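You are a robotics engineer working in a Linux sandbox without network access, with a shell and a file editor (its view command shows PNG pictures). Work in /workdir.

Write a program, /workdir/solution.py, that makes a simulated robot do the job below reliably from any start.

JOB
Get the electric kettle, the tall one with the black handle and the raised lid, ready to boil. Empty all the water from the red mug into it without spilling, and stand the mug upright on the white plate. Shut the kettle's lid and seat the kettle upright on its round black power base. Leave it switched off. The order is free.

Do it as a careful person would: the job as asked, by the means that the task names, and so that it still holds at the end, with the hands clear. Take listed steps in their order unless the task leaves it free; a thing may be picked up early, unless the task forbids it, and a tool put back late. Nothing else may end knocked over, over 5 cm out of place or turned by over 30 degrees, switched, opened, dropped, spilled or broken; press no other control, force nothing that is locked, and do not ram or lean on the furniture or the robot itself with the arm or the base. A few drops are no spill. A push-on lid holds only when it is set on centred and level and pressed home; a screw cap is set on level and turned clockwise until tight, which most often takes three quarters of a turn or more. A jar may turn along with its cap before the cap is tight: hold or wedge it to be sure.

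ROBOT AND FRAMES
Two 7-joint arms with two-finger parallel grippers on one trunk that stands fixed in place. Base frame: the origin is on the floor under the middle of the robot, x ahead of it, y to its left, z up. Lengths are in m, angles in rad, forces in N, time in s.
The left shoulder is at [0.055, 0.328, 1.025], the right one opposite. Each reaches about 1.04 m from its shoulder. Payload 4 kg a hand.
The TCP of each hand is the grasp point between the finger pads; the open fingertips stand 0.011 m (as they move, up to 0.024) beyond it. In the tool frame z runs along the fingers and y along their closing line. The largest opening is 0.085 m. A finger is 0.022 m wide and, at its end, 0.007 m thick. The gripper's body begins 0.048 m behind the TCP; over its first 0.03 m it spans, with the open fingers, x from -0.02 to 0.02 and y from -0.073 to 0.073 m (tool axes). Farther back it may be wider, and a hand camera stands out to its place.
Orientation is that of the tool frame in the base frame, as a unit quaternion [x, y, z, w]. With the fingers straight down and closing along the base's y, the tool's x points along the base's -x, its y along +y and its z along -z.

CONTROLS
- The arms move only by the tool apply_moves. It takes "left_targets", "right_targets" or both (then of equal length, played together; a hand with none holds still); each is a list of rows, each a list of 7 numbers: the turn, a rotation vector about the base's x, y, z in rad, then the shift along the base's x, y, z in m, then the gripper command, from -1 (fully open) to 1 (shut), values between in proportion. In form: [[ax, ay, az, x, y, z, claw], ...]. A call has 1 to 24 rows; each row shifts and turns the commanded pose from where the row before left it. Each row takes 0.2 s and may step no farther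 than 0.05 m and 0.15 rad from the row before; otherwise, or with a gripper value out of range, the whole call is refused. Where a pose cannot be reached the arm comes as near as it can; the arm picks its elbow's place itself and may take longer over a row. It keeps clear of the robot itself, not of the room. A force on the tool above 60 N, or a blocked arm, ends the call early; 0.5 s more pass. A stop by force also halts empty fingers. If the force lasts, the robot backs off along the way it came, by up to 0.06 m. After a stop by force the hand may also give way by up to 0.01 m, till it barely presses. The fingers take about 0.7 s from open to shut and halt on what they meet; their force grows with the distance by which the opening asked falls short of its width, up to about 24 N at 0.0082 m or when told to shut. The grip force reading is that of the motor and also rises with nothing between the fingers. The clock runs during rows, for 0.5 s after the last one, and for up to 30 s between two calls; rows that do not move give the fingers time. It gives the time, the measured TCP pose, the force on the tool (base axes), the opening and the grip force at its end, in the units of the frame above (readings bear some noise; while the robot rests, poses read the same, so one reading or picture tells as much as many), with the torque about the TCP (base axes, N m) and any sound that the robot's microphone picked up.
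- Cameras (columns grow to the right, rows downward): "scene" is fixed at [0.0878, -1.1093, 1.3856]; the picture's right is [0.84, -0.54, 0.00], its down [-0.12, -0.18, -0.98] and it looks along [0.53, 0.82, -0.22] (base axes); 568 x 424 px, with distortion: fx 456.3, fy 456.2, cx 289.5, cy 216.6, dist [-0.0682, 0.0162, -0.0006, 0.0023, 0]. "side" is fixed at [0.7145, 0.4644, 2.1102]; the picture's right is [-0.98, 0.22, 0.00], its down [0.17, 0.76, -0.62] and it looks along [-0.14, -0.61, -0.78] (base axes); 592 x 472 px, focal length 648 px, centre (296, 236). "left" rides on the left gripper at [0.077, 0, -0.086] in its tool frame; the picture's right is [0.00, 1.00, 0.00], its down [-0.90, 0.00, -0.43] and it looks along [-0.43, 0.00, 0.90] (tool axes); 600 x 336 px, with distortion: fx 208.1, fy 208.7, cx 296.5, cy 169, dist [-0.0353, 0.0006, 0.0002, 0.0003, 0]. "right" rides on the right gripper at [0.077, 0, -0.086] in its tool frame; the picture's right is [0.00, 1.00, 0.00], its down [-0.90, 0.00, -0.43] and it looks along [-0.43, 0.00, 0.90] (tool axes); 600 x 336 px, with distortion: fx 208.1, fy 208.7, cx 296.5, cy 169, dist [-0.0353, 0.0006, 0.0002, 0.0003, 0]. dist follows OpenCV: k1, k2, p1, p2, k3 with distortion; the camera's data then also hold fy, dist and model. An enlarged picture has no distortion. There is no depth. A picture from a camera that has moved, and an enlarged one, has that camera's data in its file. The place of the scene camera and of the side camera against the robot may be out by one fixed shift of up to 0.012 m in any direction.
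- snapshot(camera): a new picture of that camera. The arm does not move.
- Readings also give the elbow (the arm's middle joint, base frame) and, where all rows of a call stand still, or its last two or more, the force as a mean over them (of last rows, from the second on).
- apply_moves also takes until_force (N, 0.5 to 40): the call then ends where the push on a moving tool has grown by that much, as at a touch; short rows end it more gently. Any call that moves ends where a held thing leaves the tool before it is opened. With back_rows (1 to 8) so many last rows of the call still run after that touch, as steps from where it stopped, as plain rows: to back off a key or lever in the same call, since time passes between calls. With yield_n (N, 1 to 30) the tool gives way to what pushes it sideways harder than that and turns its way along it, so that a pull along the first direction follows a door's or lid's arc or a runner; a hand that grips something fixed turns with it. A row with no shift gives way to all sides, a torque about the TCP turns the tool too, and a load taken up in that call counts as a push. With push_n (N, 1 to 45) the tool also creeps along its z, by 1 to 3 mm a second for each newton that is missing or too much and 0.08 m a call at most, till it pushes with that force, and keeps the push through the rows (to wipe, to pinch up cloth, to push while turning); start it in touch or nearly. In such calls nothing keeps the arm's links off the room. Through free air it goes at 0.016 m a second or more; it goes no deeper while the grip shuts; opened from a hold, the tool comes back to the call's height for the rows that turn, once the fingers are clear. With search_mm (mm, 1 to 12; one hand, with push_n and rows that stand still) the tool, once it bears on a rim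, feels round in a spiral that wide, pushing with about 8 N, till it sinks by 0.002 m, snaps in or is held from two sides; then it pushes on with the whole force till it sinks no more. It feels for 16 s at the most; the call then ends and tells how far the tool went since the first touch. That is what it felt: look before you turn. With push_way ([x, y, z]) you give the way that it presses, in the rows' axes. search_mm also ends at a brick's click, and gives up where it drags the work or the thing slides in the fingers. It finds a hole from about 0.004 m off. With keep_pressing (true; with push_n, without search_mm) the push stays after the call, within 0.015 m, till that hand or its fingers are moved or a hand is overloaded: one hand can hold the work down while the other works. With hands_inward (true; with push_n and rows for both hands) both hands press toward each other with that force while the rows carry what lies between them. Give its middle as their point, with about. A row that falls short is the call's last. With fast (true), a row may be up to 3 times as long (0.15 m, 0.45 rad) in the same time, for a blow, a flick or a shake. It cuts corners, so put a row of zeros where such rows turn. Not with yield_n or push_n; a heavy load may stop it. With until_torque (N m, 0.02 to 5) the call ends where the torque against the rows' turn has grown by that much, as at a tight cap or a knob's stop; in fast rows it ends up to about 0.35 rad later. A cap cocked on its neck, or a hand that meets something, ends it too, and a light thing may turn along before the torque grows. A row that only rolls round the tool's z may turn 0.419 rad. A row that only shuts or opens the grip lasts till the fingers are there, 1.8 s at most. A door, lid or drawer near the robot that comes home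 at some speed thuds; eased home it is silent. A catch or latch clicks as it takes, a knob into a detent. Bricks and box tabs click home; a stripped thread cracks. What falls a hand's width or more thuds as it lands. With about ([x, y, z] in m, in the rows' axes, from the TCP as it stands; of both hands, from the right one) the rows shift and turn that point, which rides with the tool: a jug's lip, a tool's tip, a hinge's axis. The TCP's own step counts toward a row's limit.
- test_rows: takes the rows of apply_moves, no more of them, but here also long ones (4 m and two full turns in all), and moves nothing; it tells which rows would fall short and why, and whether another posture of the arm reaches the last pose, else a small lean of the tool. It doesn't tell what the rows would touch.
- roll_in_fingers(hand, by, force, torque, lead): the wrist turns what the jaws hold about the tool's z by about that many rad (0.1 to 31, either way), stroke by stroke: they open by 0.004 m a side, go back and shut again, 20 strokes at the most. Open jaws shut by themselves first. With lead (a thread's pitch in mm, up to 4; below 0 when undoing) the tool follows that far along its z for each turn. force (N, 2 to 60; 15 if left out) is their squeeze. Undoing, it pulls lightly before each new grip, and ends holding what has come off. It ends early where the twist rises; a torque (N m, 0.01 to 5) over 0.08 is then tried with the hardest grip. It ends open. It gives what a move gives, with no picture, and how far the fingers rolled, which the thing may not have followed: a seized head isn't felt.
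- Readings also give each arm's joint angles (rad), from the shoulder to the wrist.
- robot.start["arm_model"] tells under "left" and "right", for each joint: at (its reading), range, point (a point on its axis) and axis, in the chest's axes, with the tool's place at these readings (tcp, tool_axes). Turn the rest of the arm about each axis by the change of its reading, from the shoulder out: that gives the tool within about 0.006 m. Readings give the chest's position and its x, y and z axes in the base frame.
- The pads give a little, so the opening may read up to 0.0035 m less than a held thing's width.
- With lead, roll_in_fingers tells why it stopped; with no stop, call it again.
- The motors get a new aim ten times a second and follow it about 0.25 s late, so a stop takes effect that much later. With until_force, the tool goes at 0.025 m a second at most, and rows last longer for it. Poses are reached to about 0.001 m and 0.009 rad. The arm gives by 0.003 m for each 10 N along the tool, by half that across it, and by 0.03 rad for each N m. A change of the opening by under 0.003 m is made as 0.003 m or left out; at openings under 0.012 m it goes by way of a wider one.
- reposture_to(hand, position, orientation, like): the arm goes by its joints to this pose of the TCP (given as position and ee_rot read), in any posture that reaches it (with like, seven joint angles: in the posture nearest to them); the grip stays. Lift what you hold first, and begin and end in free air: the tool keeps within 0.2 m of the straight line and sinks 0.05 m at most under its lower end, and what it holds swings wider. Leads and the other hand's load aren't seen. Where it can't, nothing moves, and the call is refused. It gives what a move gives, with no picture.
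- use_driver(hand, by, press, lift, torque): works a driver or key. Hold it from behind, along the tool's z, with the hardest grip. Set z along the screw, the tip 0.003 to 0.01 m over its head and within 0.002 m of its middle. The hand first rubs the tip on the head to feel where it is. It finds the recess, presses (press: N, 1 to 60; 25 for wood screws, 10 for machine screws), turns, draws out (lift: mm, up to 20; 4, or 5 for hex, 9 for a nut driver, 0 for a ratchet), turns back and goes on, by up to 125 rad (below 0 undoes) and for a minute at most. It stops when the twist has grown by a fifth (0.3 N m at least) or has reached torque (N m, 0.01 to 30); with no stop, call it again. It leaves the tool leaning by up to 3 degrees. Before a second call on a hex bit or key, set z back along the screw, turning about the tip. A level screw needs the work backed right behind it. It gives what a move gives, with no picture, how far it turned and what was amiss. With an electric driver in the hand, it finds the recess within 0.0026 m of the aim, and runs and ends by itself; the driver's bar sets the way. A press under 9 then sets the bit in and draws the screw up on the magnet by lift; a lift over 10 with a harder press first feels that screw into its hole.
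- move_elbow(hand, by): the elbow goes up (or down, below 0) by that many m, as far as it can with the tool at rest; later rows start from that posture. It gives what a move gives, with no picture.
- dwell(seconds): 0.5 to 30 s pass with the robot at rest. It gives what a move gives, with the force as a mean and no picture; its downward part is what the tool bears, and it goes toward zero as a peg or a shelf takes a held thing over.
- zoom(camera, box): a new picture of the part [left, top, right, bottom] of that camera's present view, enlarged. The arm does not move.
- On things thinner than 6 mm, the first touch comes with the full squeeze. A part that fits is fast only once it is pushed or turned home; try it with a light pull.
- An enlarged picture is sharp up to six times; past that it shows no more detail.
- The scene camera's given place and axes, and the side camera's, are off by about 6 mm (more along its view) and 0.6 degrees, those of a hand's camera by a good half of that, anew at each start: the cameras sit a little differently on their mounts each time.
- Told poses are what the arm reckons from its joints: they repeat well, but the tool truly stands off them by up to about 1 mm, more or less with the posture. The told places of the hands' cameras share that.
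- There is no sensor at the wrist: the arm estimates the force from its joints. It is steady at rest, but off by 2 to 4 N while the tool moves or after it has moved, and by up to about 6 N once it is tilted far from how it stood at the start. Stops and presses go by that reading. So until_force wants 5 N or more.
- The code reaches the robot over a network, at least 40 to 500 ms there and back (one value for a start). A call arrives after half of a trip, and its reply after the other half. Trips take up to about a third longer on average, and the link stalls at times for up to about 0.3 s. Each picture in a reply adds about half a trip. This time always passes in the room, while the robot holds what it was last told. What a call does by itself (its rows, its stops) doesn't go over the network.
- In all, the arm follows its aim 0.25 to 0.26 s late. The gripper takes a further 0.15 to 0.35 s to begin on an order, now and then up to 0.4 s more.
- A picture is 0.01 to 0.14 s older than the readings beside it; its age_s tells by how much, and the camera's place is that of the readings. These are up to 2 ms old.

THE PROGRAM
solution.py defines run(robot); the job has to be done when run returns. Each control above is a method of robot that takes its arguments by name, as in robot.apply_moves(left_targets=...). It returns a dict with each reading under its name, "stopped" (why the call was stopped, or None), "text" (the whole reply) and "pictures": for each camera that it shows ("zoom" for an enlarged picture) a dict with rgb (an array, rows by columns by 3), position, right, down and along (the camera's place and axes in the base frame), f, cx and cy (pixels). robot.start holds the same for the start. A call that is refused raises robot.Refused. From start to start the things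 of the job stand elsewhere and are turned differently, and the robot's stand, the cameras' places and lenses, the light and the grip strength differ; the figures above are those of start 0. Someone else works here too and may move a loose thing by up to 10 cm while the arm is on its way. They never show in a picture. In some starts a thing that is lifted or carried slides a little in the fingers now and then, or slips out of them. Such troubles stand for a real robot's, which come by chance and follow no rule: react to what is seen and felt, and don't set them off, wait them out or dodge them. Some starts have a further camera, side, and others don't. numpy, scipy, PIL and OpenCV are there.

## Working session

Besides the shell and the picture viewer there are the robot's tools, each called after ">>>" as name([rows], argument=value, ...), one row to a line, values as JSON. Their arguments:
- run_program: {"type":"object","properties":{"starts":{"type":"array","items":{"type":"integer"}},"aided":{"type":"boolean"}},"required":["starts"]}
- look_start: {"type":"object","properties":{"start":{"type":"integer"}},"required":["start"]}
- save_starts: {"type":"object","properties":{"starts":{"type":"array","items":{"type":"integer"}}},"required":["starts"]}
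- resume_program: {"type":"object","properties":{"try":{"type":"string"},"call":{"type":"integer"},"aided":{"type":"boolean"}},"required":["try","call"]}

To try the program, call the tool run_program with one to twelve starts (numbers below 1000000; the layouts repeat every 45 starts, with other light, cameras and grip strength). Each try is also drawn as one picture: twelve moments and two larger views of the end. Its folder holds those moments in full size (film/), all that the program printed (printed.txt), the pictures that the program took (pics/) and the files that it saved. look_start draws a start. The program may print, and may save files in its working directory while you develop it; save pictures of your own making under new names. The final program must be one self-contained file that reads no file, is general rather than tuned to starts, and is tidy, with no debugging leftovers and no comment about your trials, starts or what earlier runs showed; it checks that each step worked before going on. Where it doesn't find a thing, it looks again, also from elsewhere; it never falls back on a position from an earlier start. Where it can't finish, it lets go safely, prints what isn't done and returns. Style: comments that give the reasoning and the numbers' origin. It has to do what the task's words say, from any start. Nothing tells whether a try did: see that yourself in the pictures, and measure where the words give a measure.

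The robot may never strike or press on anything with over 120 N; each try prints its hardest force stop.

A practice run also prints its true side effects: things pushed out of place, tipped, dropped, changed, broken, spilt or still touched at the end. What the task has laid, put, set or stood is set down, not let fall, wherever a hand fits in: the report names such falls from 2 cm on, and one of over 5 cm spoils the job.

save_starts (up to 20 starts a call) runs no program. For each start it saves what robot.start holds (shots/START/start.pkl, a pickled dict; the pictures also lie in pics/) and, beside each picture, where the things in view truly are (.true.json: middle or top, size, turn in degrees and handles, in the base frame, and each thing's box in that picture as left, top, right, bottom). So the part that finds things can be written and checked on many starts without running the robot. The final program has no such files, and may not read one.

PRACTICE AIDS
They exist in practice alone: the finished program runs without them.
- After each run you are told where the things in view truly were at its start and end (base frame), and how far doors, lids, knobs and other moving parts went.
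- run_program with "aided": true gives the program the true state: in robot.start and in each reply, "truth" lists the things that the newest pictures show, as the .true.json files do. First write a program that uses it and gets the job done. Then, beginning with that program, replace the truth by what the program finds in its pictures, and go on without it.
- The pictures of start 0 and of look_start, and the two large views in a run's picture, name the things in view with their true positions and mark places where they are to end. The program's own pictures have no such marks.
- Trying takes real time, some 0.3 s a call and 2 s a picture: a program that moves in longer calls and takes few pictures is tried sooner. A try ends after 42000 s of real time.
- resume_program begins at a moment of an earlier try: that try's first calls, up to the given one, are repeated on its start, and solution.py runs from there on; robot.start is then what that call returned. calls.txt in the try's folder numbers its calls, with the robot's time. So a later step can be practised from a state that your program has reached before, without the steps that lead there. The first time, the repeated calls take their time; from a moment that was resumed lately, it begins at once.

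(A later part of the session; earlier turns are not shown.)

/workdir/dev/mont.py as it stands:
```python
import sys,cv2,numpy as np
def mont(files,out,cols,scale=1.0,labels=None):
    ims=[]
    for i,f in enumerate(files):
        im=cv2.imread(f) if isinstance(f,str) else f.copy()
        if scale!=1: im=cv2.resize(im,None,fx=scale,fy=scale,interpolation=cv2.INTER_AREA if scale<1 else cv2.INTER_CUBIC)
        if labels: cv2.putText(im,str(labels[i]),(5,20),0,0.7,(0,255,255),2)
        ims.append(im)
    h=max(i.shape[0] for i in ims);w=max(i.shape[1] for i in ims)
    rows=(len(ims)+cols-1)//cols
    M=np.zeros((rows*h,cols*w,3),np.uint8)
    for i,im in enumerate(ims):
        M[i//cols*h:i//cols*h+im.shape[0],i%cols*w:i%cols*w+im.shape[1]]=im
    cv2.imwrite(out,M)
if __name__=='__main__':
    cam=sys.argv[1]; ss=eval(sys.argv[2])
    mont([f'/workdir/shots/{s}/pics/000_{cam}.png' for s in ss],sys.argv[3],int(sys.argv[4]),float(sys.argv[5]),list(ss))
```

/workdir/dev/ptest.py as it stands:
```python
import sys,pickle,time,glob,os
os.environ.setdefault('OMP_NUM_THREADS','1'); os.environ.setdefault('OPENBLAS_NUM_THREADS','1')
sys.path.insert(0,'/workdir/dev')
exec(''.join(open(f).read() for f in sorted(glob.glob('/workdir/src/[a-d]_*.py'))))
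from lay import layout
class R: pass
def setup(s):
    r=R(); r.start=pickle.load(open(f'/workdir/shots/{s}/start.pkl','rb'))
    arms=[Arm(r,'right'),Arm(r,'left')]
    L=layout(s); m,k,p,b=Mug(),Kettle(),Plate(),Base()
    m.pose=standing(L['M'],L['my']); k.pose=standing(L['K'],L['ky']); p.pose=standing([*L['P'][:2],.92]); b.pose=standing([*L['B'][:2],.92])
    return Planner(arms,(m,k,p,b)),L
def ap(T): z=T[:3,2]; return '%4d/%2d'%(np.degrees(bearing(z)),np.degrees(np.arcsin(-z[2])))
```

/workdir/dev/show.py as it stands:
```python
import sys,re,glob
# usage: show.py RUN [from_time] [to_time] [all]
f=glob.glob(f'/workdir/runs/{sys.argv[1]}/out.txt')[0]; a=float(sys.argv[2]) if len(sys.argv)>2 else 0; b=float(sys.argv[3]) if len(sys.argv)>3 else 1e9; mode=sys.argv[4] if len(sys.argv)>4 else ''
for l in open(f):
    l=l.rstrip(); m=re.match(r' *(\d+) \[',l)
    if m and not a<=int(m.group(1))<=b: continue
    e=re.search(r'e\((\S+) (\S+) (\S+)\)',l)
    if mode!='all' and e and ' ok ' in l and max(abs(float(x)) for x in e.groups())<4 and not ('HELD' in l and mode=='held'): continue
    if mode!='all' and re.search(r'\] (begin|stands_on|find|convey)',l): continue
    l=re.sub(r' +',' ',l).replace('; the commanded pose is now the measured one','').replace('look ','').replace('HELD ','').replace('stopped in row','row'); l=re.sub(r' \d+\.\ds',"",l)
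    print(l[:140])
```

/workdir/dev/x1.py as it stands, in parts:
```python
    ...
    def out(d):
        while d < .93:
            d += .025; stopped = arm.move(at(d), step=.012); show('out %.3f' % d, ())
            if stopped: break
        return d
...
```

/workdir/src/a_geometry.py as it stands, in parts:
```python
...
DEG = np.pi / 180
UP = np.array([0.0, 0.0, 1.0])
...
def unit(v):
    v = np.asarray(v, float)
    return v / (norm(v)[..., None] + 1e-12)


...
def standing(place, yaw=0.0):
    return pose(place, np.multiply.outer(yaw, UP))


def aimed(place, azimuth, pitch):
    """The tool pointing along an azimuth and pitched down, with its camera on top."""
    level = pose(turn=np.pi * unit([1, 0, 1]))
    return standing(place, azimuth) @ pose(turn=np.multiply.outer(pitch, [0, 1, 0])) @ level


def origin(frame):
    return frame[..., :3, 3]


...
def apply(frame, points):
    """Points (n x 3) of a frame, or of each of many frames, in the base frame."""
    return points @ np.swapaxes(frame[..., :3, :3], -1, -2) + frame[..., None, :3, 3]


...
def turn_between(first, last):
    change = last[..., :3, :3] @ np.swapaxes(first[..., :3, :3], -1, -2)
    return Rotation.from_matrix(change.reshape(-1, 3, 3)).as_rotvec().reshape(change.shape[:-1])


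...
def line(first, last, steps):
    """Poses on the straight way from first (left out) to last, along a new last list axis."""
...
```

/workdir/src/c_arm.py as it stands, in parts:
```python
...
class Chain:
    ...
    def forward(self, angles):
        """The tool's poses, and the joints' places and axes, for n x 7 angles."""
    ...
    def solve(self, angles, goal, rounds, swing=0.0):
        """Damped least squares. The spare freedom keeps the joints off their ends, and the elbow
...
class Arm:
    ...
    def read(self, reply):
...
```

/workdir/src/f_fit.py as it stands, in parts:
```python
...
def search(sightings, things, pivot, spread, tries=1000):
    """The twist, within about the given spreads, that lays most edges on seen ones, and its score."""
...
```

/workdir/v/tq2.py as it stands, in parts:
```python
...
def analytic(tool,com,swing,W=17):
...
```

```bash
cd /workdir && cat dev/pm.py; ls runs/023_start9/pics | head -40; cat v/tq2.py
```

```text
import sys,glob; sys.path.insert(0,'/workdir/dev')
from mont import mont
# usage: pm.py RUN "[indices by order, start pictures left out]" cols scale
run=sys.argv[1]; cols=int(sys.argv[3]); sc=float(sys.argv[4]) if len(sys.argv)>4 else 1
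d=f'/workdir/runs/{run}'
al=[f for f in sorted(glob.glob(f'{d}/pics/*.png')) if '/000_' not in f]
ids=range(len(al)) if sys.argv[2]=='all' else eval(sys.argv[2])
fs=[al[i] for i in ids if -len(al)<=i<len(al)]
mont(fs,'/workdir/v/a.png',cols,sc,[f'{i}' for i in ids][:len(fs)]); print(len(al))
000_left.json
000_left.png
000_right.json
000_right.png
000_scene.json
000_scene.png
000_side.json
000_side.png
011_zoom.json
011_zoom.png
012_zoom.json
012_zoom.png
013_zoom.json
013_zoom.png
015_zoom.json
015_zoom.png
018_zoom.json
018_zoom.png
019_zoom.json
019_zoom.png
020_zoom.json
020_zoom.png
022_zoom.json
022_zoom.png
025_zoom.json
025_zoom.png
027_zoom.json
027_zoom.png
030_zoom.json
030_zoom.png
034_zoom.json
034_zoom.png
045_zoom.json
045_zoom.png
046_zoom.json
046_zoom.png
056_zoom.json
056_zoom.png
057_zoom.json
057_zoom.png
import sys,pickle,glob
exec(open('/workdir/dev/ptest.py').read().split('def ap(')[0])
np.set_printoptions(precision=2,suppress=True,linewidth=200)
pl,L=setup(0); arm=pl.arms[0]; ch=arm.chain; S=ch.shoulder
def torques(q,com,W=17):
    tool,P,A=ch.forward(q)
    z=tool[:,:3,2]; W6=P[:,5]; u=unit(P[:,3]-P[:,1]); f=unit(P[:,5]-P[:,3])
    ms=[(1,1.1636,P[:,1]+.0996*u),(2,1.1636,P[:,1]+.328*u),(3,.93,P[:,3]+.0755*f),(4,.678,P[:,3]+.272*f),(5,.678,W6+.0455*z),(6,.5,W6+.136*z),(6,1.0,W6+.22*z),(6,W/9.81,com)]
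    t=np.zeros((len(q),7))
    for j in range(7):
        for k,m,c in ms:
            if k>=j: t[:,j]+=np.einsum('ni,ni->n',A[:,j],np.cross(c-P[:,j],[0,0,-9.81*m]))
    return t
def analytic(tool,com,swing,W=17):
    Wr=origin(backed(tool,WRIST)); v=Wr-S; D=norm(v); e=unit(v)
    c=(.4208**2+D**2-.3143**2)/(2*.4208*D); ok=(D<.715); c=np.clip(c,-1,1); s=np.sqrt(1-c*c)
    up=unit(UP-e*e[...,2:]); sd=np.cross(up,e)
    E=S+.4208*(c[...,None]*e+s[...,None]*(np.cos(swing)[...,None]*up+np.sin(swing)[...,None]*sd))
    u=unit(E-S); f=unit(Wr-E); z=tool[...,:3,2]
    ms=[(1.1636,S+.0996*u),(1.1636,S+.328*u),(.93,E+.0755*f),(.678,E+.272*f),(.678,Wr+.0455*z),(.5,Wr+.136*z),(1.,Wr+.22*z),(W/9.81,com)]
    M=sum(np.cross(c-S,[0,0,-9.81*m]) for m,c in ms); a2=unit(np.cross(UP,u))
    Mw=sum(np.cross(c-Wr,[0,0,-9.81*m]) for m,c in ms[4:]); a6=unit(np.cross(f,z))
    return np.where(ok,np.abs((M*a2).sum(-1)),99),np.abs((Mw*a6).sum(-1)),np.abs((Mw*f).sum(-1)),E[...,2],Wr[...,2]
for name,skews in (('side',[-94,94]),('diag',[-135,135]),('behind',[180])):
  for sw in ([0],[-30,0,30],np.arange(-60,61,15),np.arange(-90,91,15)):
    row=[]
    for d in (.75,.8,.85,.9):
        yaw,skew,pitch,swing=choices(np.arange(-180,180,10)*DEG,np.array(skews)*DEG,np.array([0,10,20,30,40,50])*DEG,np.array(sw)*DEG)
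        K=standing([S[0]+d,S[1],.965],yaw); tool=K@aimed(Kettle.GRIP,skew,pitch); com=apply(K,np.array([[.01,0,.08]]))[:,0]
        t2,t6,t5,ez,wz=analytic(tool,com,swing); i=np.argmin(t2+100*(np.maximum(t5,t6)>8.6))
        row.append('%4.1f (y%4.0f az%4.0f p%2.0f sw%3.0f w%.1f/%.1f ez%.2f)'%(t2[i],yaw[i]/DEG,bearing(tool[i,:3,2])/DEG,pitch[i]/DEG,swing[i]/DEG,t5[i],t6[i],ez[i]))
    print(name,max(sw),*row)
```

```bash
cd /workdir && head -c 1500 runs/023_start9/calls.txt; echo; sed -n 1,30p dev/ptest.py; cat > v/red.py <<'E'
import sys,re,pickle
exec(open('/workdir/dev/ptest.py').read().split('def ap(')[0])
np.set_printoptions(precision=2,suppress=True,linewidth=200)
pl,L=setup(0); arm=pl.arms[0]; ch=arm.chain
def swing(q):
    P=ch.forward(q[None])[1][0]; e=unit(P[5]-P[1]); a=unit(np.cross(UP,e)); u=np.cross(e,a)
    return np.arctan2((P[3]-P[1])@a,(P[3]-P[1])@u)/DEG
def track(q,goal,w=np.ones(7),mode='norm',n=30):
    T0=ch.forward(q[None])[0][0]
    for g in line(T0,goal,n):
        for _ in range(2):
            tool,P,A=ch.forward(q[None]); tool,P,A=tool[0],P[0],A[0]
            e=np.r_[origin(g)-origin(tool),turn_between(tool,g)]
            J=np.hstack([np.cross(A,origin(tool)-P),A]).T
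            if mode=='norm':
                Wi=np.diag(1/w); q=q+Wi@J.T@np.linalg.solve(J@Wi@J.T+1e-8*np.eye(6),e)
            else:
                d=np.linalg.pinv(J)@e; N=np.linalg.svd(J)[2][-1]; Je=(np.cross(A,P[3]-P)*(np.arange(7)<3)[:,None]).T
                a=Je@N; q=q+d-N*(a@(Je@d))/(a@a)
    return q
for s in (9,31,11,12,16,34):
    Q=[];N=[]
    for l in open(f'/workdir/runs/023_start{s}/out.txt'):
        m=re.search(r'\] (\S+ ?\S*) gap.* q \[(.*)\]',l)
        if m and 'variant' not in l: Q.append(np.array(m.group(2).split(),float)); N.append(m.group(1))
    print('start',s)
    for a,b,nm in zip(Q,Q[1:],N[1:]):
        if np.abs(a-b).max()<.15 or nm=='elbow': continue
        g=ch.forward(b[None])[0][0]
        print('  %-10s from %4.0f true %4.0f  minnorm %4.0f  minelbow %4.0f'%(nm,swing(a),swing(b),swing(track(a,g)),swing(track(a,g,mode='e'))))
E
python3 v/red.py
```

```text
1 2.5 s apply_moves
2 4.8 s apply_moves
3 17.0 s reposture_to
4 25.8 s reposture_to
5 27.0 s apply_moves
6 29.8 s apply_moves
7 34.2 s apply_moves
8 34.2 s zoom
9 34.4 s zoom
10 34.5 s zoom
11 36.4 s apply_moves
12 36.4 s zoom
13 40.0 s apply_moves
14 40.1 s zoom
15 40.2 s zoom
16 40.3 s zoom
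17 43.2 s apply_moves
18 43.3 s zoom
19 45.3 s apply_moves
20 45.4 s zoom
21 48.9 s apply_moves
22 49.0 s zoom
23 51.1 s apply_moves
24 51.2 s zoom
25 54.9 s apply_moves
26 58.4 s apply_moves
27 58.5 s zoom
28 60.2 s apply_moves
29 62.5 s apply_moves
30 64.9 s apply_moves
31 66.4 s apply_moves
32 68.8 s apply_moves
33 71.1 s apply_moves
34 72.6 s apply_moves
35 73.8 s apply_moves
36 73.8 s zoom
37 74.0 s zoom
38 79.0 s apply_moves
39 81.8 s move_elbow
40 84.1 s apply_moves
41 86.4 s apply_moves
42 88.0 s apply_moves
43 90.1 s apply_moves
44 90.1 s zoom
45 90.3 s zoom

import sys,pickle,time,glob,os
os.environ.setdefault('OMP_NUM_THREADS','1'); os.environ.setdefault('OPENBLAS_NUM_THREADS','1')
sys.path.insert(0,'/workdir/dev')
exec(''.join(open(f).read() for f in sorted(glob.glob('/workdir/src/[a-d]_*.py'))))
from lay import layout
class R: pass
def setup(s):
    r=R(); r.start=pickle.load(open(f'/workdir/shots/{s}/start.pkl','rb'))
    arms=[Arm(r,'right'),Arm(r,'left')]
    L=layout(s); m,k,p,b=Mug(),Kettle(),Plate(),Base()
    m.pose=standing(L['M'],L['my']); k.pose=standing(L['K'],L['ky']); p.pose=standing([*L['P'][:2],.92]); b.pose=standing([*L['B'][:2],.92])
    return Planner(arms,(m,k,p,b)),L
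def ap(T): z=T[:3,2]; return '%4d/%2d'%(np.degrees(bearing(z)),np.degrees(np.arcsin(-z[2])))
start 9
  high       from   30 true   24  minnorm   23  minelbow   36
  roll 15    from   24 true   32  minnorm   32  minelbow   20
  roll -15   from   32 true   17  minnorm   17  minelbow   44
  back       from   17 true   25  minnorm   26  minelbow   14
  at .72     from   25 true   37  minnorm   37  minelbow   35
  out 0.920  from   29 true   34  minnorm   31  minelbow   22
  in         from   34 true   38  minnorm   38  minelbow   46
  out 0.845  from   55 true   53  minnorm   55  minelbow   55
  out 0.920  from   48 true   49  minnorm   50  minelbow   34
start 31
  high       from   35 true   31  minnorm   32  minelbow   42
  roll 15    from   31 true   39  minnorm   37  minelbow   26
  roll -15   from   39 true   18  minnorm   18  minelbow   53
  back       from   18 true   37  minnorm   35  minelbow   14
  at .72     from   37 true   44  minnorm   43  minelbow   45
  out 0.770  from   44 true   41  minnorm   41  minelbow   43
  out 0.920  from   30 true   34  minnorm   31  minelbow   21
  in         from   34 true   40  minnorm   40  minelbow   46
  out 0.945  from   48 true   51  minnorm   51  minelbow   34
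start 11
  high       from    1 true    3  minnorm    2  minelbow    2
  roll 15    from    3 true   -0  minnorm    0  minelbow    4
  roll -15   from   -0 true    3  minnorm    1  minelbow   -1
  back       from    3 true    4  minnorm    4  minelbow    3
  at .72     from    4 true   -0  minnorm   -0  minelbow   21
  out 0.870  from    0 true    1  minnorm    1  minelbow   -0
  in         from    1 true    0  minnorm    0  minelbow    1
  out 0.795  from   47 true   43  minnorm   43  minelbow   57
start 12
  high       from    9 true    6  minnorm    6  minelbow   11
  roll 15    from    6 true    8  minnorm    8  minelbow    5
  roll -15   from    8 true    7  minnorm    7  minelbow    8
  back       from    7 true    5  minnorm    5  minelbow    7
  at .72     from    5 true   21  minnorm   21  minelbow   13
  out 0.920  from   35 true   37  minnorm   37  minelbow   35
  out 0.945  from   37 true   40  minnorm   40  minelbow   34
  in         from   40 true   32  minnorm   31  minelbow   49
  out 0.920  from   68 true   69  minnorm   70  minelbow   65
  out 0.945  from   69 true   71  minnorm   71  minelbow   67
start 16
  lifted     from   -6 true   -4  minnorm   -4  minelbow   -6
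  high       from   -4 true   -1  minnorm   -1  minelbow   -4
  roll 15    from   -1 true   -0  minnorm   -0  minelbow   -1
  roll -15   from   -0 true   -3  minnorm   -3  minelbow   -0
  back       from   -3 true   -1  minnorm   -1  minelbow   -3
  at .72     from   -1 true    7  minnorm    8  minelbow    7
  out 0.870  from   11 true   11  minnorm   12  minelbow    8
  in         from   11 true    8  minnorm    8  minelbow   17
start 34
  high       from  -68 true  -62  minnorm  -61  minelbow  -81
  roll 15    from  -62 true  -47  minnorm  -50  minelbow  -68
  roll -15   from  -47 true  -73  minnorm  -72  minelbow  -36
  back       from  -73 true  -59  minnorm  -60  minelbow  -83
  at .72     from  -59 true  -60  minnorm  -60  minelbow  -67
  in         from  -41 true  -48  minnorm  -49  minelbow  -45
  out 0.895  from  -56 true  -51  minnorm  -56  minelbow  -54
```

```bash
cd /workdir && python3 dev/pm.py 023_start9 "[0,1,2,4,5,6]" 3 0.9 && grep -v '    >' runs/023_start12/out.txt | cut -c1-200 | head -40
```

```text
16
   17 [3/0] variant 40 25 30 gap 0.0524007814085394 0.06840078140853939 q [ 0.853 -0.033  0.642  1.814  1.976 -0.924 -0.927] [0. 0.]
   28 [4/0] repost True [ 0.75  -0.028  0.545  1.819  1.96  -0.927 -0.913] swing -1
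   32 [6/0] ready [ 0.73   0.185  0.623  2.162  1.501 -0.984 -0.253] swing 7
   36 [7/0] None swing 11
   36 [10/3] in gap 0.0680 F [-4.3 -5.4  1.9] tilt 0 dyaw -2 off [-0.128  2.316 -0.176] d 0.638 z 0.920 sw 11 tq [23.9 14.7  3.8  4. ] q [ 0.79  0.35  0.54  2.09  1.29 -0.93 -0.17]
   39 [12/4] shut gap 0.0508 F [-3.8 -1.4  1.9] tilt 1 dyaw -3 off [0.04  1.248 3.202] d 0.635 z 0.916 sw 12 tq [23.9 14.6  4.   3.9] q [ 0.8   0.36  0.56  2.07  1.32 -0.95 -0.22]
   43 [16/7] lifted gap 0.0504 F [ -1.6  -3.5 -13. ] tilt 4 dyaw -1 off [1.385 2.589 3.   ] d 0.641 z 0.964 sw 9 tq [23.  16.3  3.9  2.9] q [ 0.83  0.26  0.56  2.02  1.42 -0.85 -0.32]
   46 [18/8] high gap 0.0504 F [ -2.1  -2.  -13.8] tilt 3 dyaw -1 off [1.274 2.439 3.791] d 0.638 z 1.050 sw 5 tq [21.8 18.4  4.2  0.3] q [ 0.85  0.14  0.56  1.84  1.74 -0.82 -0.74]
   48 [20/9] roll 15 gap 0.0036 F [-0.7 -2.1  0.4] tilt 113 dyaw -97 off [-167.447  -96.111 -224.919] d 0.610 z 1.061 sw 7 tq [22.  18.7  3.1 -3.3] q [ 0.94  0.17  0.59  1.57  2.26 -0.91 -1.28]
   52 [22/10] roll -15 gap 0.0000 F [-3.5 -3.1  2.1] tilt 91 dyaw -92 off [ -224.44   -224.452 -1107.413] d 0.667 z 1.052 sw 7 tq [22.7 16.7  4.6  4.6] q [ 0.74  0.21  0.51  2.05  1.23 -1.02 -0.21]
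   55 [24/11] back gap 0.0000 F [-2.7 -2.4 -0.6] tilt 91 dyaw -92 off [ -223.274  -216.337 -1109.474] d 0.639 z 1.051 sw 5 tq [22.1 18.4  4.2  0.5] q [ 0.8   0.14  0.51  1.84  1.72 -0.82 -0.72]
   62 [26/11] None
   62 [27/12] at .72 gap 0.0000 F [-2.1 -3.2  2.2] tilt 91 dyaw -49 off [ -407.524   261.008 -1108.277] d 0.721 z 1.049 sw 21 tq [26.2 17.3  5.4 -0.1] q [ 0.21  0.4   0.86  1.59  1.61 -1.04 -0.8 ]
   64 [28/12] out 0.745 gap 0.0000 F [-1.9 -3.7  2.5] d 0.744 z 1.051 sw 23 tq [27.8 17.2  5.4 -0.4] q [ 0.18  0.45  0.84  1.51  1.6  -1.06 -0.84]
   65 [29/12] out 0.770 gap 0.0000 F [-2.8 -4.2  1.2] d 0.770 z 1.050 sw 25 tq [29.9 17.   5.5 -0.7] q [ 0.13  0.52  0.83  1.41  1.59 -1.09 -0.88]
   67 [30/12] out 0.795 gap 0.0000 F [-2.1 -3.6  0.7] d 0.795 z 1.049 sw 28 tq [31.5 16.7  5.6 -0.9] q [ 0.11  0.58  0.84  1.33  1.55 -1.1  -0.92]
   69 [31/12] out 0.820 gap 0.0000 F [-2.4 -3.5  1.1] d 0.820 z 1.051 sw 30 tq [33.1 16.6  5.5 -1.4] q [ 0.08  0.64  0.83  1.23  1.55 -1.1  -0.98]
   70 [32/12] out 0.845 gap 0.0000 F [-2.5 -3.3  2.3] d 0.846 z 1.050 sw 32 tq [35.  16.3  5.5 -1.8] q [ 0.04  0.7   0.82  1.1   1.54 -1.12 -1.04]
   72 [33/12] out 0.870 gap 0.0000 F [-2.  -3.3  2.4] d 0.869 z 1.050 sw 34 tq [36.7 16.   5.4 -2.3] q [ 0.    0.76  0.81  0.98  1.54 -1.12 -1.11]
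   74 [34/12] out 0.895 gap 0.0000 F [-2.5 -3.5  2.9] d 0.895 z 1.050 sw 36 tq [38.4 15.6  5.2 -2.8] q [-0.04  0.83  0.8   0.84  1.54 -1.12 -1.19]
   76 [35/12] out 0.920 gap 0.0000 F [-2.8 -3.1  0.9] d 0.921 z 1.049 sw 37 tq [40.2 15.1  5.  -3.3] q [-0.1   0.9   0.8   0.68  1.53 -1.12 -1.27]
   78 [36/12] out 0.945 gap 0.0000 F [-3.3 -3.2  1.9] d 0.945 z 1.051 sw 40 tq [41.9 13.9  4.5 -4.2] q [-0.17  1.    0.81  0.43  1.54 -1.12 -1.43]
   78 [38/14] end gap 0.0000 F [-3.3 -3.2  1.9] tilt 91 dyaw -49 off [ -626.983   306.025 -1110.471] d 0.945 z 1.051 sw 40 tq [41.9 13.9  4.5 -4.2] q [-0.17  1.    0.81  0.43  1.54 -1.12 -1.43]
   82 [39/14] in gap 0.0000 F [-3.7 -4.1  0.8] d 0.846 z 1.052 sw 32 tq [35.  16.2  5.5 -1.8] q [ 0.04  0.7   0.83  1.11  1.53 -1.12 -1.03]
   84 [40/14] elbow gap 0.0000 F [-3.9 -4.4  0. ] d 0.845 z 1.051 sw 66 tq [34.5  8.8  6.4 -2.4] q [ 0.21  0.93  1.46  1.12  1.1  -1.45 -1.13]
   86 [41/14] out 0.870 gap 0.0000 F [-4.6 -2.3 -0.1] d 0.871 z 1.050 sw 66 tq [36.4  8.4  6.1 -2.8] q [ 0.14  0.96  1.42  0.99  1.09 -1.41 -1.19]
   87 [42/14] out 0.895 gap 0.0000 F [-3.3 -3.   0.5] d 0.894 z 1.050 sw 67 tq [38.3  7.8  5.8 -3.2] q [ 0.08  0.99  1.4   0.85  1.08 -1.37 -1.26]
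   89 [43/14] out 0.920 gap 0.0000 F [-3.1 -3.4  2.2] d 0.921 z 1.050 sw 69 tq [40.3  6.9  5.4 -3.8] q [-0.    1.03  1.37  0.67  1.07 -1.31 -1.35]
   91 [44/14] out 0.945 gap 0.0000 F [-3.3 -4.2  0.8] d 0.945 z 1.051 sw 71 tq [42.1  5.6  4.7 -4.5] q [-0.11  1.07  1.35  0.44  1.06 -1.24 -1.48]
   91 [46/16] end gap 0.0000 F [-3.3 -4.2  0.8] tilt 91 dyaw -49 off [ -626.227   307.959 -1109.581] d 0.945 z 1.051 sw 71 tq [42.1  5.6  4.7 -4.5] q [-0.11  1.07  1.35  0.44  1.06 -1.24 -1.48]
Done: mug emptied and on the plate, lid shut, kettle on its base.
   91 [46/16] end
```

View /workdir/v/a.png

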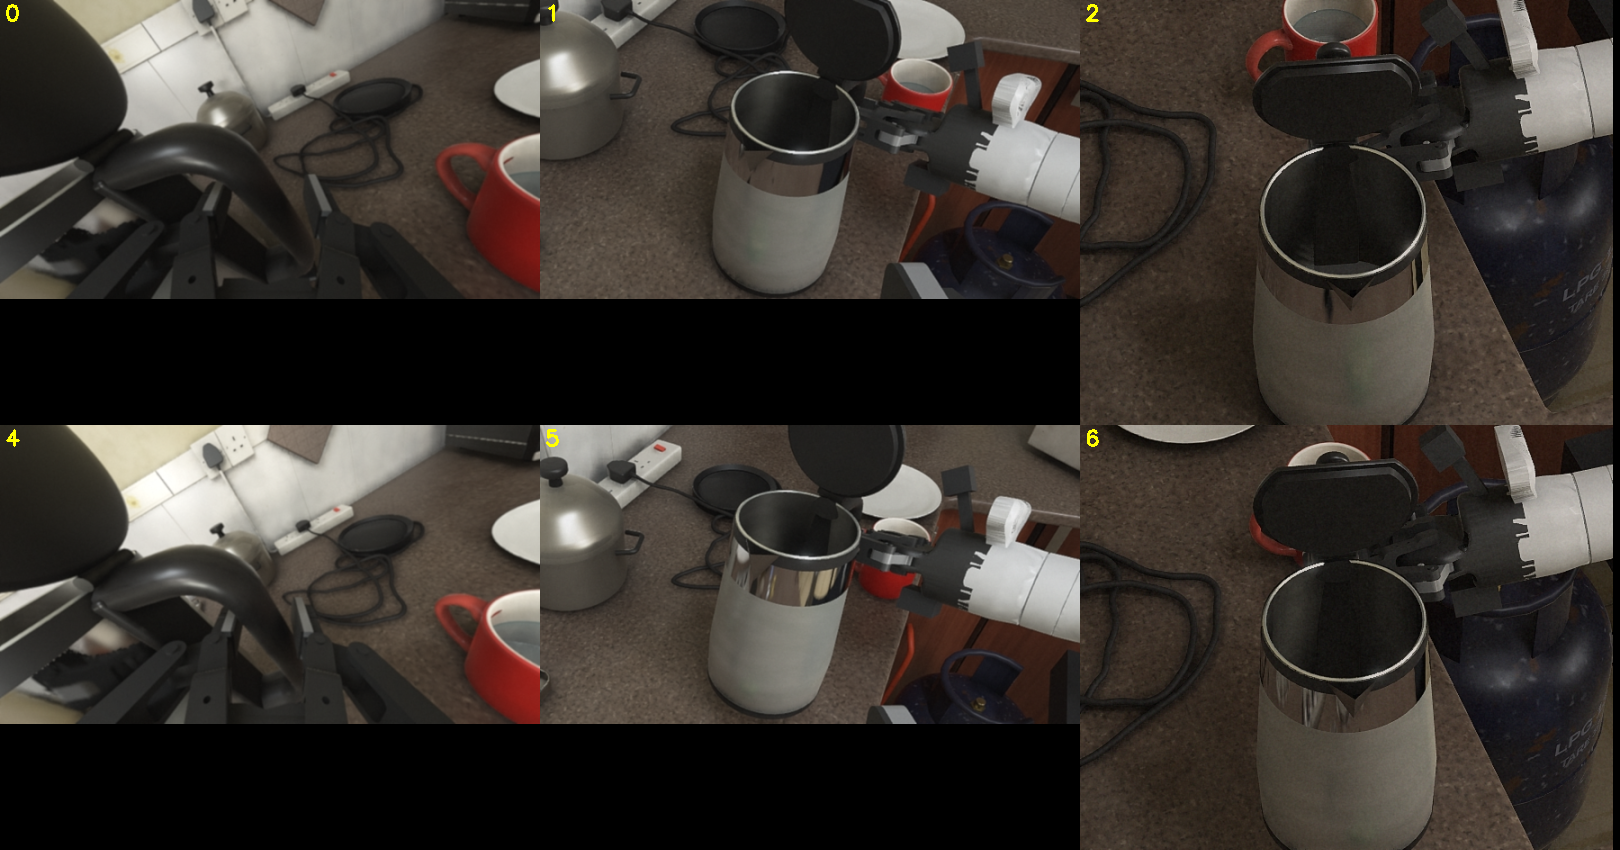

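```bash
cd /workdir
python3 v/tq2.py | head -4; cat > v/tq3.py <<'E'
exec(open('/workdir/v/tq2.py').read().split("for name,skews")[0])
for d in (.8,.85,.9):
  print('d',d)
  for sw in (0,20,35,50,65,80):
    row=[]
    for y in (-100,-110,-120,-130,-140,-150,-160):
        K=standing([S[0]+d,S[1],.945],y*DEG); tool=K@aimed([.1135,0,.16],94*DEG,8*DEG); com=apply(K,np.array([[.01,0,.08]]))[0]
        t2,t6,t5,ez,wz=analytic(tool[None],com[None],np.array([sw*DEG])); row.append('%5.1f'%t2[0])
    print(sw,*row,'ez %.2f'%ez[0])
E
python3 v/tq3.py
```

```text
side 0 31.3 (y 130 az  36 p20 sw  0 w3.8/3.4 ez1.40) 34.3 (y 130 az  36 p20 sw  0 w3.9/2.6 ez1.38) 37.4 (y 120 az  26 p10 sw  0 w2.2/6.0 ez1.35) 40.3 (y 120 az  26 p10 sw  0 w2.3/5.1 ez1.32)
side 30 25.3 (y 130 az  36 p20 sw-30 w0.7/3.3 ez1.37) 29.8 (y 130 az  36 p10 sw-30 w0.8/6.7 ez1.33) 33.7 (y 130 az  36 p10 sw-30 w1.2/5.6 ez1.31) 37.6 (y 130 az  36 p10 sw-30 w1.7/3.9 ez1.29)
side 60 23.3 (y 130 az  36 p10 sw-60 w2.3/6.9 ez1.26) 27.1 (y 130 az  36 p10 sw-60 w1.8/8.4 ez1.24) 31.2 (y 130 az  36 p10 sw-60 w1.1/1.6 ez1.23) 35.3 (y 130 az  36 p 0 sw-60 w0.5/7.3 ez1.19)
side 90 23.3 (y 130 az  36 p10 sw-60 w2.3/6.9 ez1.26) 27.1 (y 130 az  36 p10 sw-60 w1.8/8.4 ez1.24) 30.9 (y 130 az  36 p 0 sw-75 w2.1/7.8 ez1.14) 34.9 (y 130 az  36 p 0 sw-75 w1.2/5.8 ez1.14)
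d 0.8
0  35.5  34.9  34.6  34.6  34.9  35.7  37.0 ez 1.28
20  34.9  33.3  32.2  31.7  32.0  33.2  35.0 ez 1.27
35  33.6  31.5  30.0  29.3  29.7  31.2  33.5 ez 1.25
50  32.6  30.3  28.6  27.8  28.1  29.7  32.3 ez 1.22
65  32.3  29.9  28.1  27.2  27.4  28.9  31.5 ez 1.18
80  32.6  30.2  28.4  27.3  27.4  28.8  31.3 ez 1.13
d 0.85
0  38.4  37.8  37.5  37.5  37.9  38.7  39.9 ez 1.24
20  38.0  36.6  35.6  35.2  35.6  36.8  38.6 ez 1.23
35  36.9  35.1  33.7  33.2  33.7  35.2  37.6 ez 1.21
50  36.0  33.9  32.4  31.8  32.3  34.0  36.7 ez 1.19
65  35.6  33.4  31.8  31.0  31.5  33.2  36.2 ez 1.16
80  35.7  33.5  31.8  31.0  31.4  33.0  36.0 ez 1.12
d 0.9
0  41.3  40.7  40.4  40.4  40.8  41.7  99.0 ez 1.16
20  41.0  39.8  39.0  38.7  39.2  40.4  99.0 ez 1.16
35  40.3  38.6  37.5  37.2  37.8  39.4  99.0 ez 1.15
50  39.5  37.6  36.3  35.9  36.6  38.5  99.0 ez 1.14
65  39.1  37.1  35.7  35.2  35.9  37.9  99.0 ez 1.12
80  39.1  37.0  35.6  35.0  35.7  37.7  99.0 ez 1.11
```

```bash
cd /workdir && python3 dev/show.py 022_start1 0 420 held | head -120
```

```text
 38 [42/33] trusted ['scene', 'right', 'left', 'side']
 38 [42/33] empty_mug
 38 [58/49] swivel mug
 38 [58/49] plan right cost 1.1 az 15 pitch 89
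 127 [82/63] release right F [-0. -2. 2.] gap 0.0772
 138 [94/70] plan right cost 2.4 az 50 pitch 35
 173 [115/83] lift right F [0. 0. 1.] gap 0.0144
 175 [120/87] mug ok a0.76/293 e(0 1 0) y-48/-48 t6/6 gap0.0132 F[-0. -0. -7.] #22
 179 [125/91] mug ok a0.73/322 e(-0 1 1) y-46/-46 t2/2 gap0.0132 F[ 0. -0. -7.] #23
 186 [131/95] mug ok a0.77/421 e(-0 1 -0) y-45/-45 t1/1 gap0.0128 F[-0. -0. -7.] #24
 196 [140/103] mug ok a0.79/431 e(0 1 -1) y-11/-11 t5/5 gap0.0120 F[-0. -1. -7.] #26
 202 [149/111] mug ok a0.78/428 e(0 1 -0) y-15/-15 t0/0 gap0.0124 F[-1. -1. -6.] #28
 202 [153/115] end pose: tilt 112 yaw -14 [ 0.049 -0.07 0.322] q [-0.1 0.6 -0.1 1.1 -1.1 1.4 1.6]
 215 [159/119] mug ok a0.79/328 e(1 0 0) y-0/0 t57/57 gap0.0120 F[-0. -0. -6.] #30
 224 [165/123] mug ok a0.74/263 e(0 0 1) y60/59 t112/112 gap0.0120 F[-0. 0. -4.] #31
 228 [170/127] mug ok a0.74/267 e(0 -0 1) y59/59 t112/112 gap0.0120 F[ 1. 1. -5.] #32
 238 [172/127] place_mug
 240 [178/131] mug ok a0.77/440 e(0 0 -0) y-16/-16 t4/4 gap0.0120 F[-2. 0. -4.] #33
 247 [186/138] mug ok a0.78/409 e(0 1 -0) y-42/-42 t0/0 gap0.0120 F[ 0. 0. -5.] #35
 258 [195/145] mug ok a0.71/371 e(-1 0 -0) y-70/-70 t0/0 gap0.0120 F[ 0. -1. -3.] #37
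 258 [198/148] end pose: tilt 0 yaw -67 [0. 0. 0.006] q [-0.8 0.5 0.1 2.2 -1.6 1.3 2.7]
 258 [198/148] set_down right F [ 0. -1. -3.] gap 0.012
 264 [203/152] mug ok a0.71/371 e(-1 -0 -0) y-70/-70 t0/0 gap0.0120 F[-1. 0. -3.] #39
 268 [204/152] release right F [-0. -1. -2.] gap 0.012
 280 [221/164] on seat [-0. -0.001 0.007] tilt 13.0 False
 280 [221/164] RETRY the mug does not stand well on the plate [ 1. 0. -3.] 0.0244
 280 [221/164] place_mug
 280 [229/172] on seat [-0. -0.001 0.007] tilt 13.0 False
 280 [245/188] swivel mug
 280 [245/188] plan right cost 1.2 az 76 pitch 76
 336 [269/203] release right F [ 1. -0. 3.] gap 0.0772
 347 [282/211] plan right cost 1.9 az -71 pitch 45
 384 [304/226] lift right F [-1. 1. 2.] gap 0.014
 386 [309/230] mug ok a0.67/348 e(-1 1 -0) y180/180 t2/2 gap0.0140 F[-1. 1. -2.] #59
 390 [315/234] mug ok a0.70/337 e(-1 0 1) y179/180 t0/0 gap0.0140 F[ 0. 1. -4.] #60
 396 [324/242] mug ok a0.69/353 e(-1 0 0) y-175/-175 t0/0 gap0.0140 F[ 1. 1. -3.] #62
 402 [333/250] mug ok a0.69/359 e(-1 1 0) y-170/-170 t0/0 gap0.0140 F[ 1. 2. -2.] #64
 402 [337/254] end pose: tilt 0 yaw -168 [0. 0. 0.006] q [-1.7 -0.9 -1.5 2.1 0. 0.7 -1.3]
 402 [337/254] set_down right F [ 1. 2. -2.] gap 0.014
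 408 [342/258] mug ok a0.71/358 e(-1 1 -0) y-170/-170 t0/0 gap0.0140 F[-0. 2. -2.] #66
 413 [343/258] release right F [-0. 2. -1.] gap 0.014
Not done: place mug (the mug was not found).
```

```bash
cd /workdir && python3 dev/pm.py 022_start1 "[160,161,162,163,141,142]" 3 0.9; python3 dev/show.py 022_start1 408 520 all | head -30
```

```text
623
 408 [342/258] mug ok a0.71/358 e(-1 1 -0) y-170/-170 t0/0 gap0.0140 F[-0. 2. -2.] #66
 413 [343/258] release right F [-0. 2. -1.] gap 0.014
 414 [348/262] mug ok a0.69/358 e(-1 1 0) y-171/-171 t4/4 #67
 424 [352/262] stands_on mug plate
 424 [356/266] mug ok a0.72/435 e(-1 1 -0) y-179/-179 t15/16 #68
 424 [360/270] plate ok a0.97/377 e(-1 0 -0) t0/0 #69
 424 [360/270] on seat [-0. -0.003 0.008] tilt 15.5 False
 424 [360/270] RETRY the mug does not stand well on the plate [ 0. 2. -1.] 0.0244
 424 [360/270] place_mug
 424 [360/270] stands_on mug plate
 424 [364/274] mug ok a0.72/435 e(-1 1 -0) y-179/-179 t15/16 #70
 424 [368/278] plate ok a0.97/377 e(-1 0 -0) t0/0 #71
 424 [368/278] on seat [-0. -0.003 0.008] tilt 15.5 False
 424 [372/282] mug ok a0.72/435 e(-1 1 -0) y-179/-179 t16/16 #72
 424 [375/285] kettle ok a0.83/1202 e(-0 0 0) y-167/-167 t0/0 #73
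 424 [379/289] plate ok a0.97/377 e(-1 0 -0) t0/0 #74
 424 [383/293] power base ok a0.66/784 e(-1 -0 -0) t6/7 #75
 424 [383/293] begin
 424 [383/293] plan right cost 2.0 az -68 pitch 45
 448 [391/297] mug ok a0.73/442 e(-1 1 -0) y-180/-179 t15/16 #76
 448 [394/300] kettle ok a0.82/1203 e(-0 0 0) y-167/-167 t0/0 #77
 456 [399/304] mug ok a0.71/500 e(-1 1 -0) y-180/-179 t15/16 #78
 461 [404/308] mug ok a0.70/447 e(-1 1 -0) y-179/-179 t15/16 #79
 468 [406/308] lift right F [-1. 2. 3.] gap 0.0144
 470 [411/312] mug ok a0.68/351 e(-1 0 0) y-179/-179 t1/1 gap0.0144 F[ 0. 1. -3.] #80
 470 [411/312] convey right plate F [ 0. 1. -3.] gap 0.0144
 475 [417/316] mug ok a0.70/340 e(-1 1 0) y-179/-179 t0/0 gap0.0144 F[-1. 1. -3.] #81
 475 [421/320] plate ok a0.94/280 e(-1 0 -0) t0/0 #82
 480 [426/324] mug ok a0.68/355 e(-1 1 0) y-174/-174 t0/0 gap0.0144 F[ 0. 1. -4.] #83
 480 [430/328] plate ok a0.95/288 e(-1 0 -0) t0/0 #84
```

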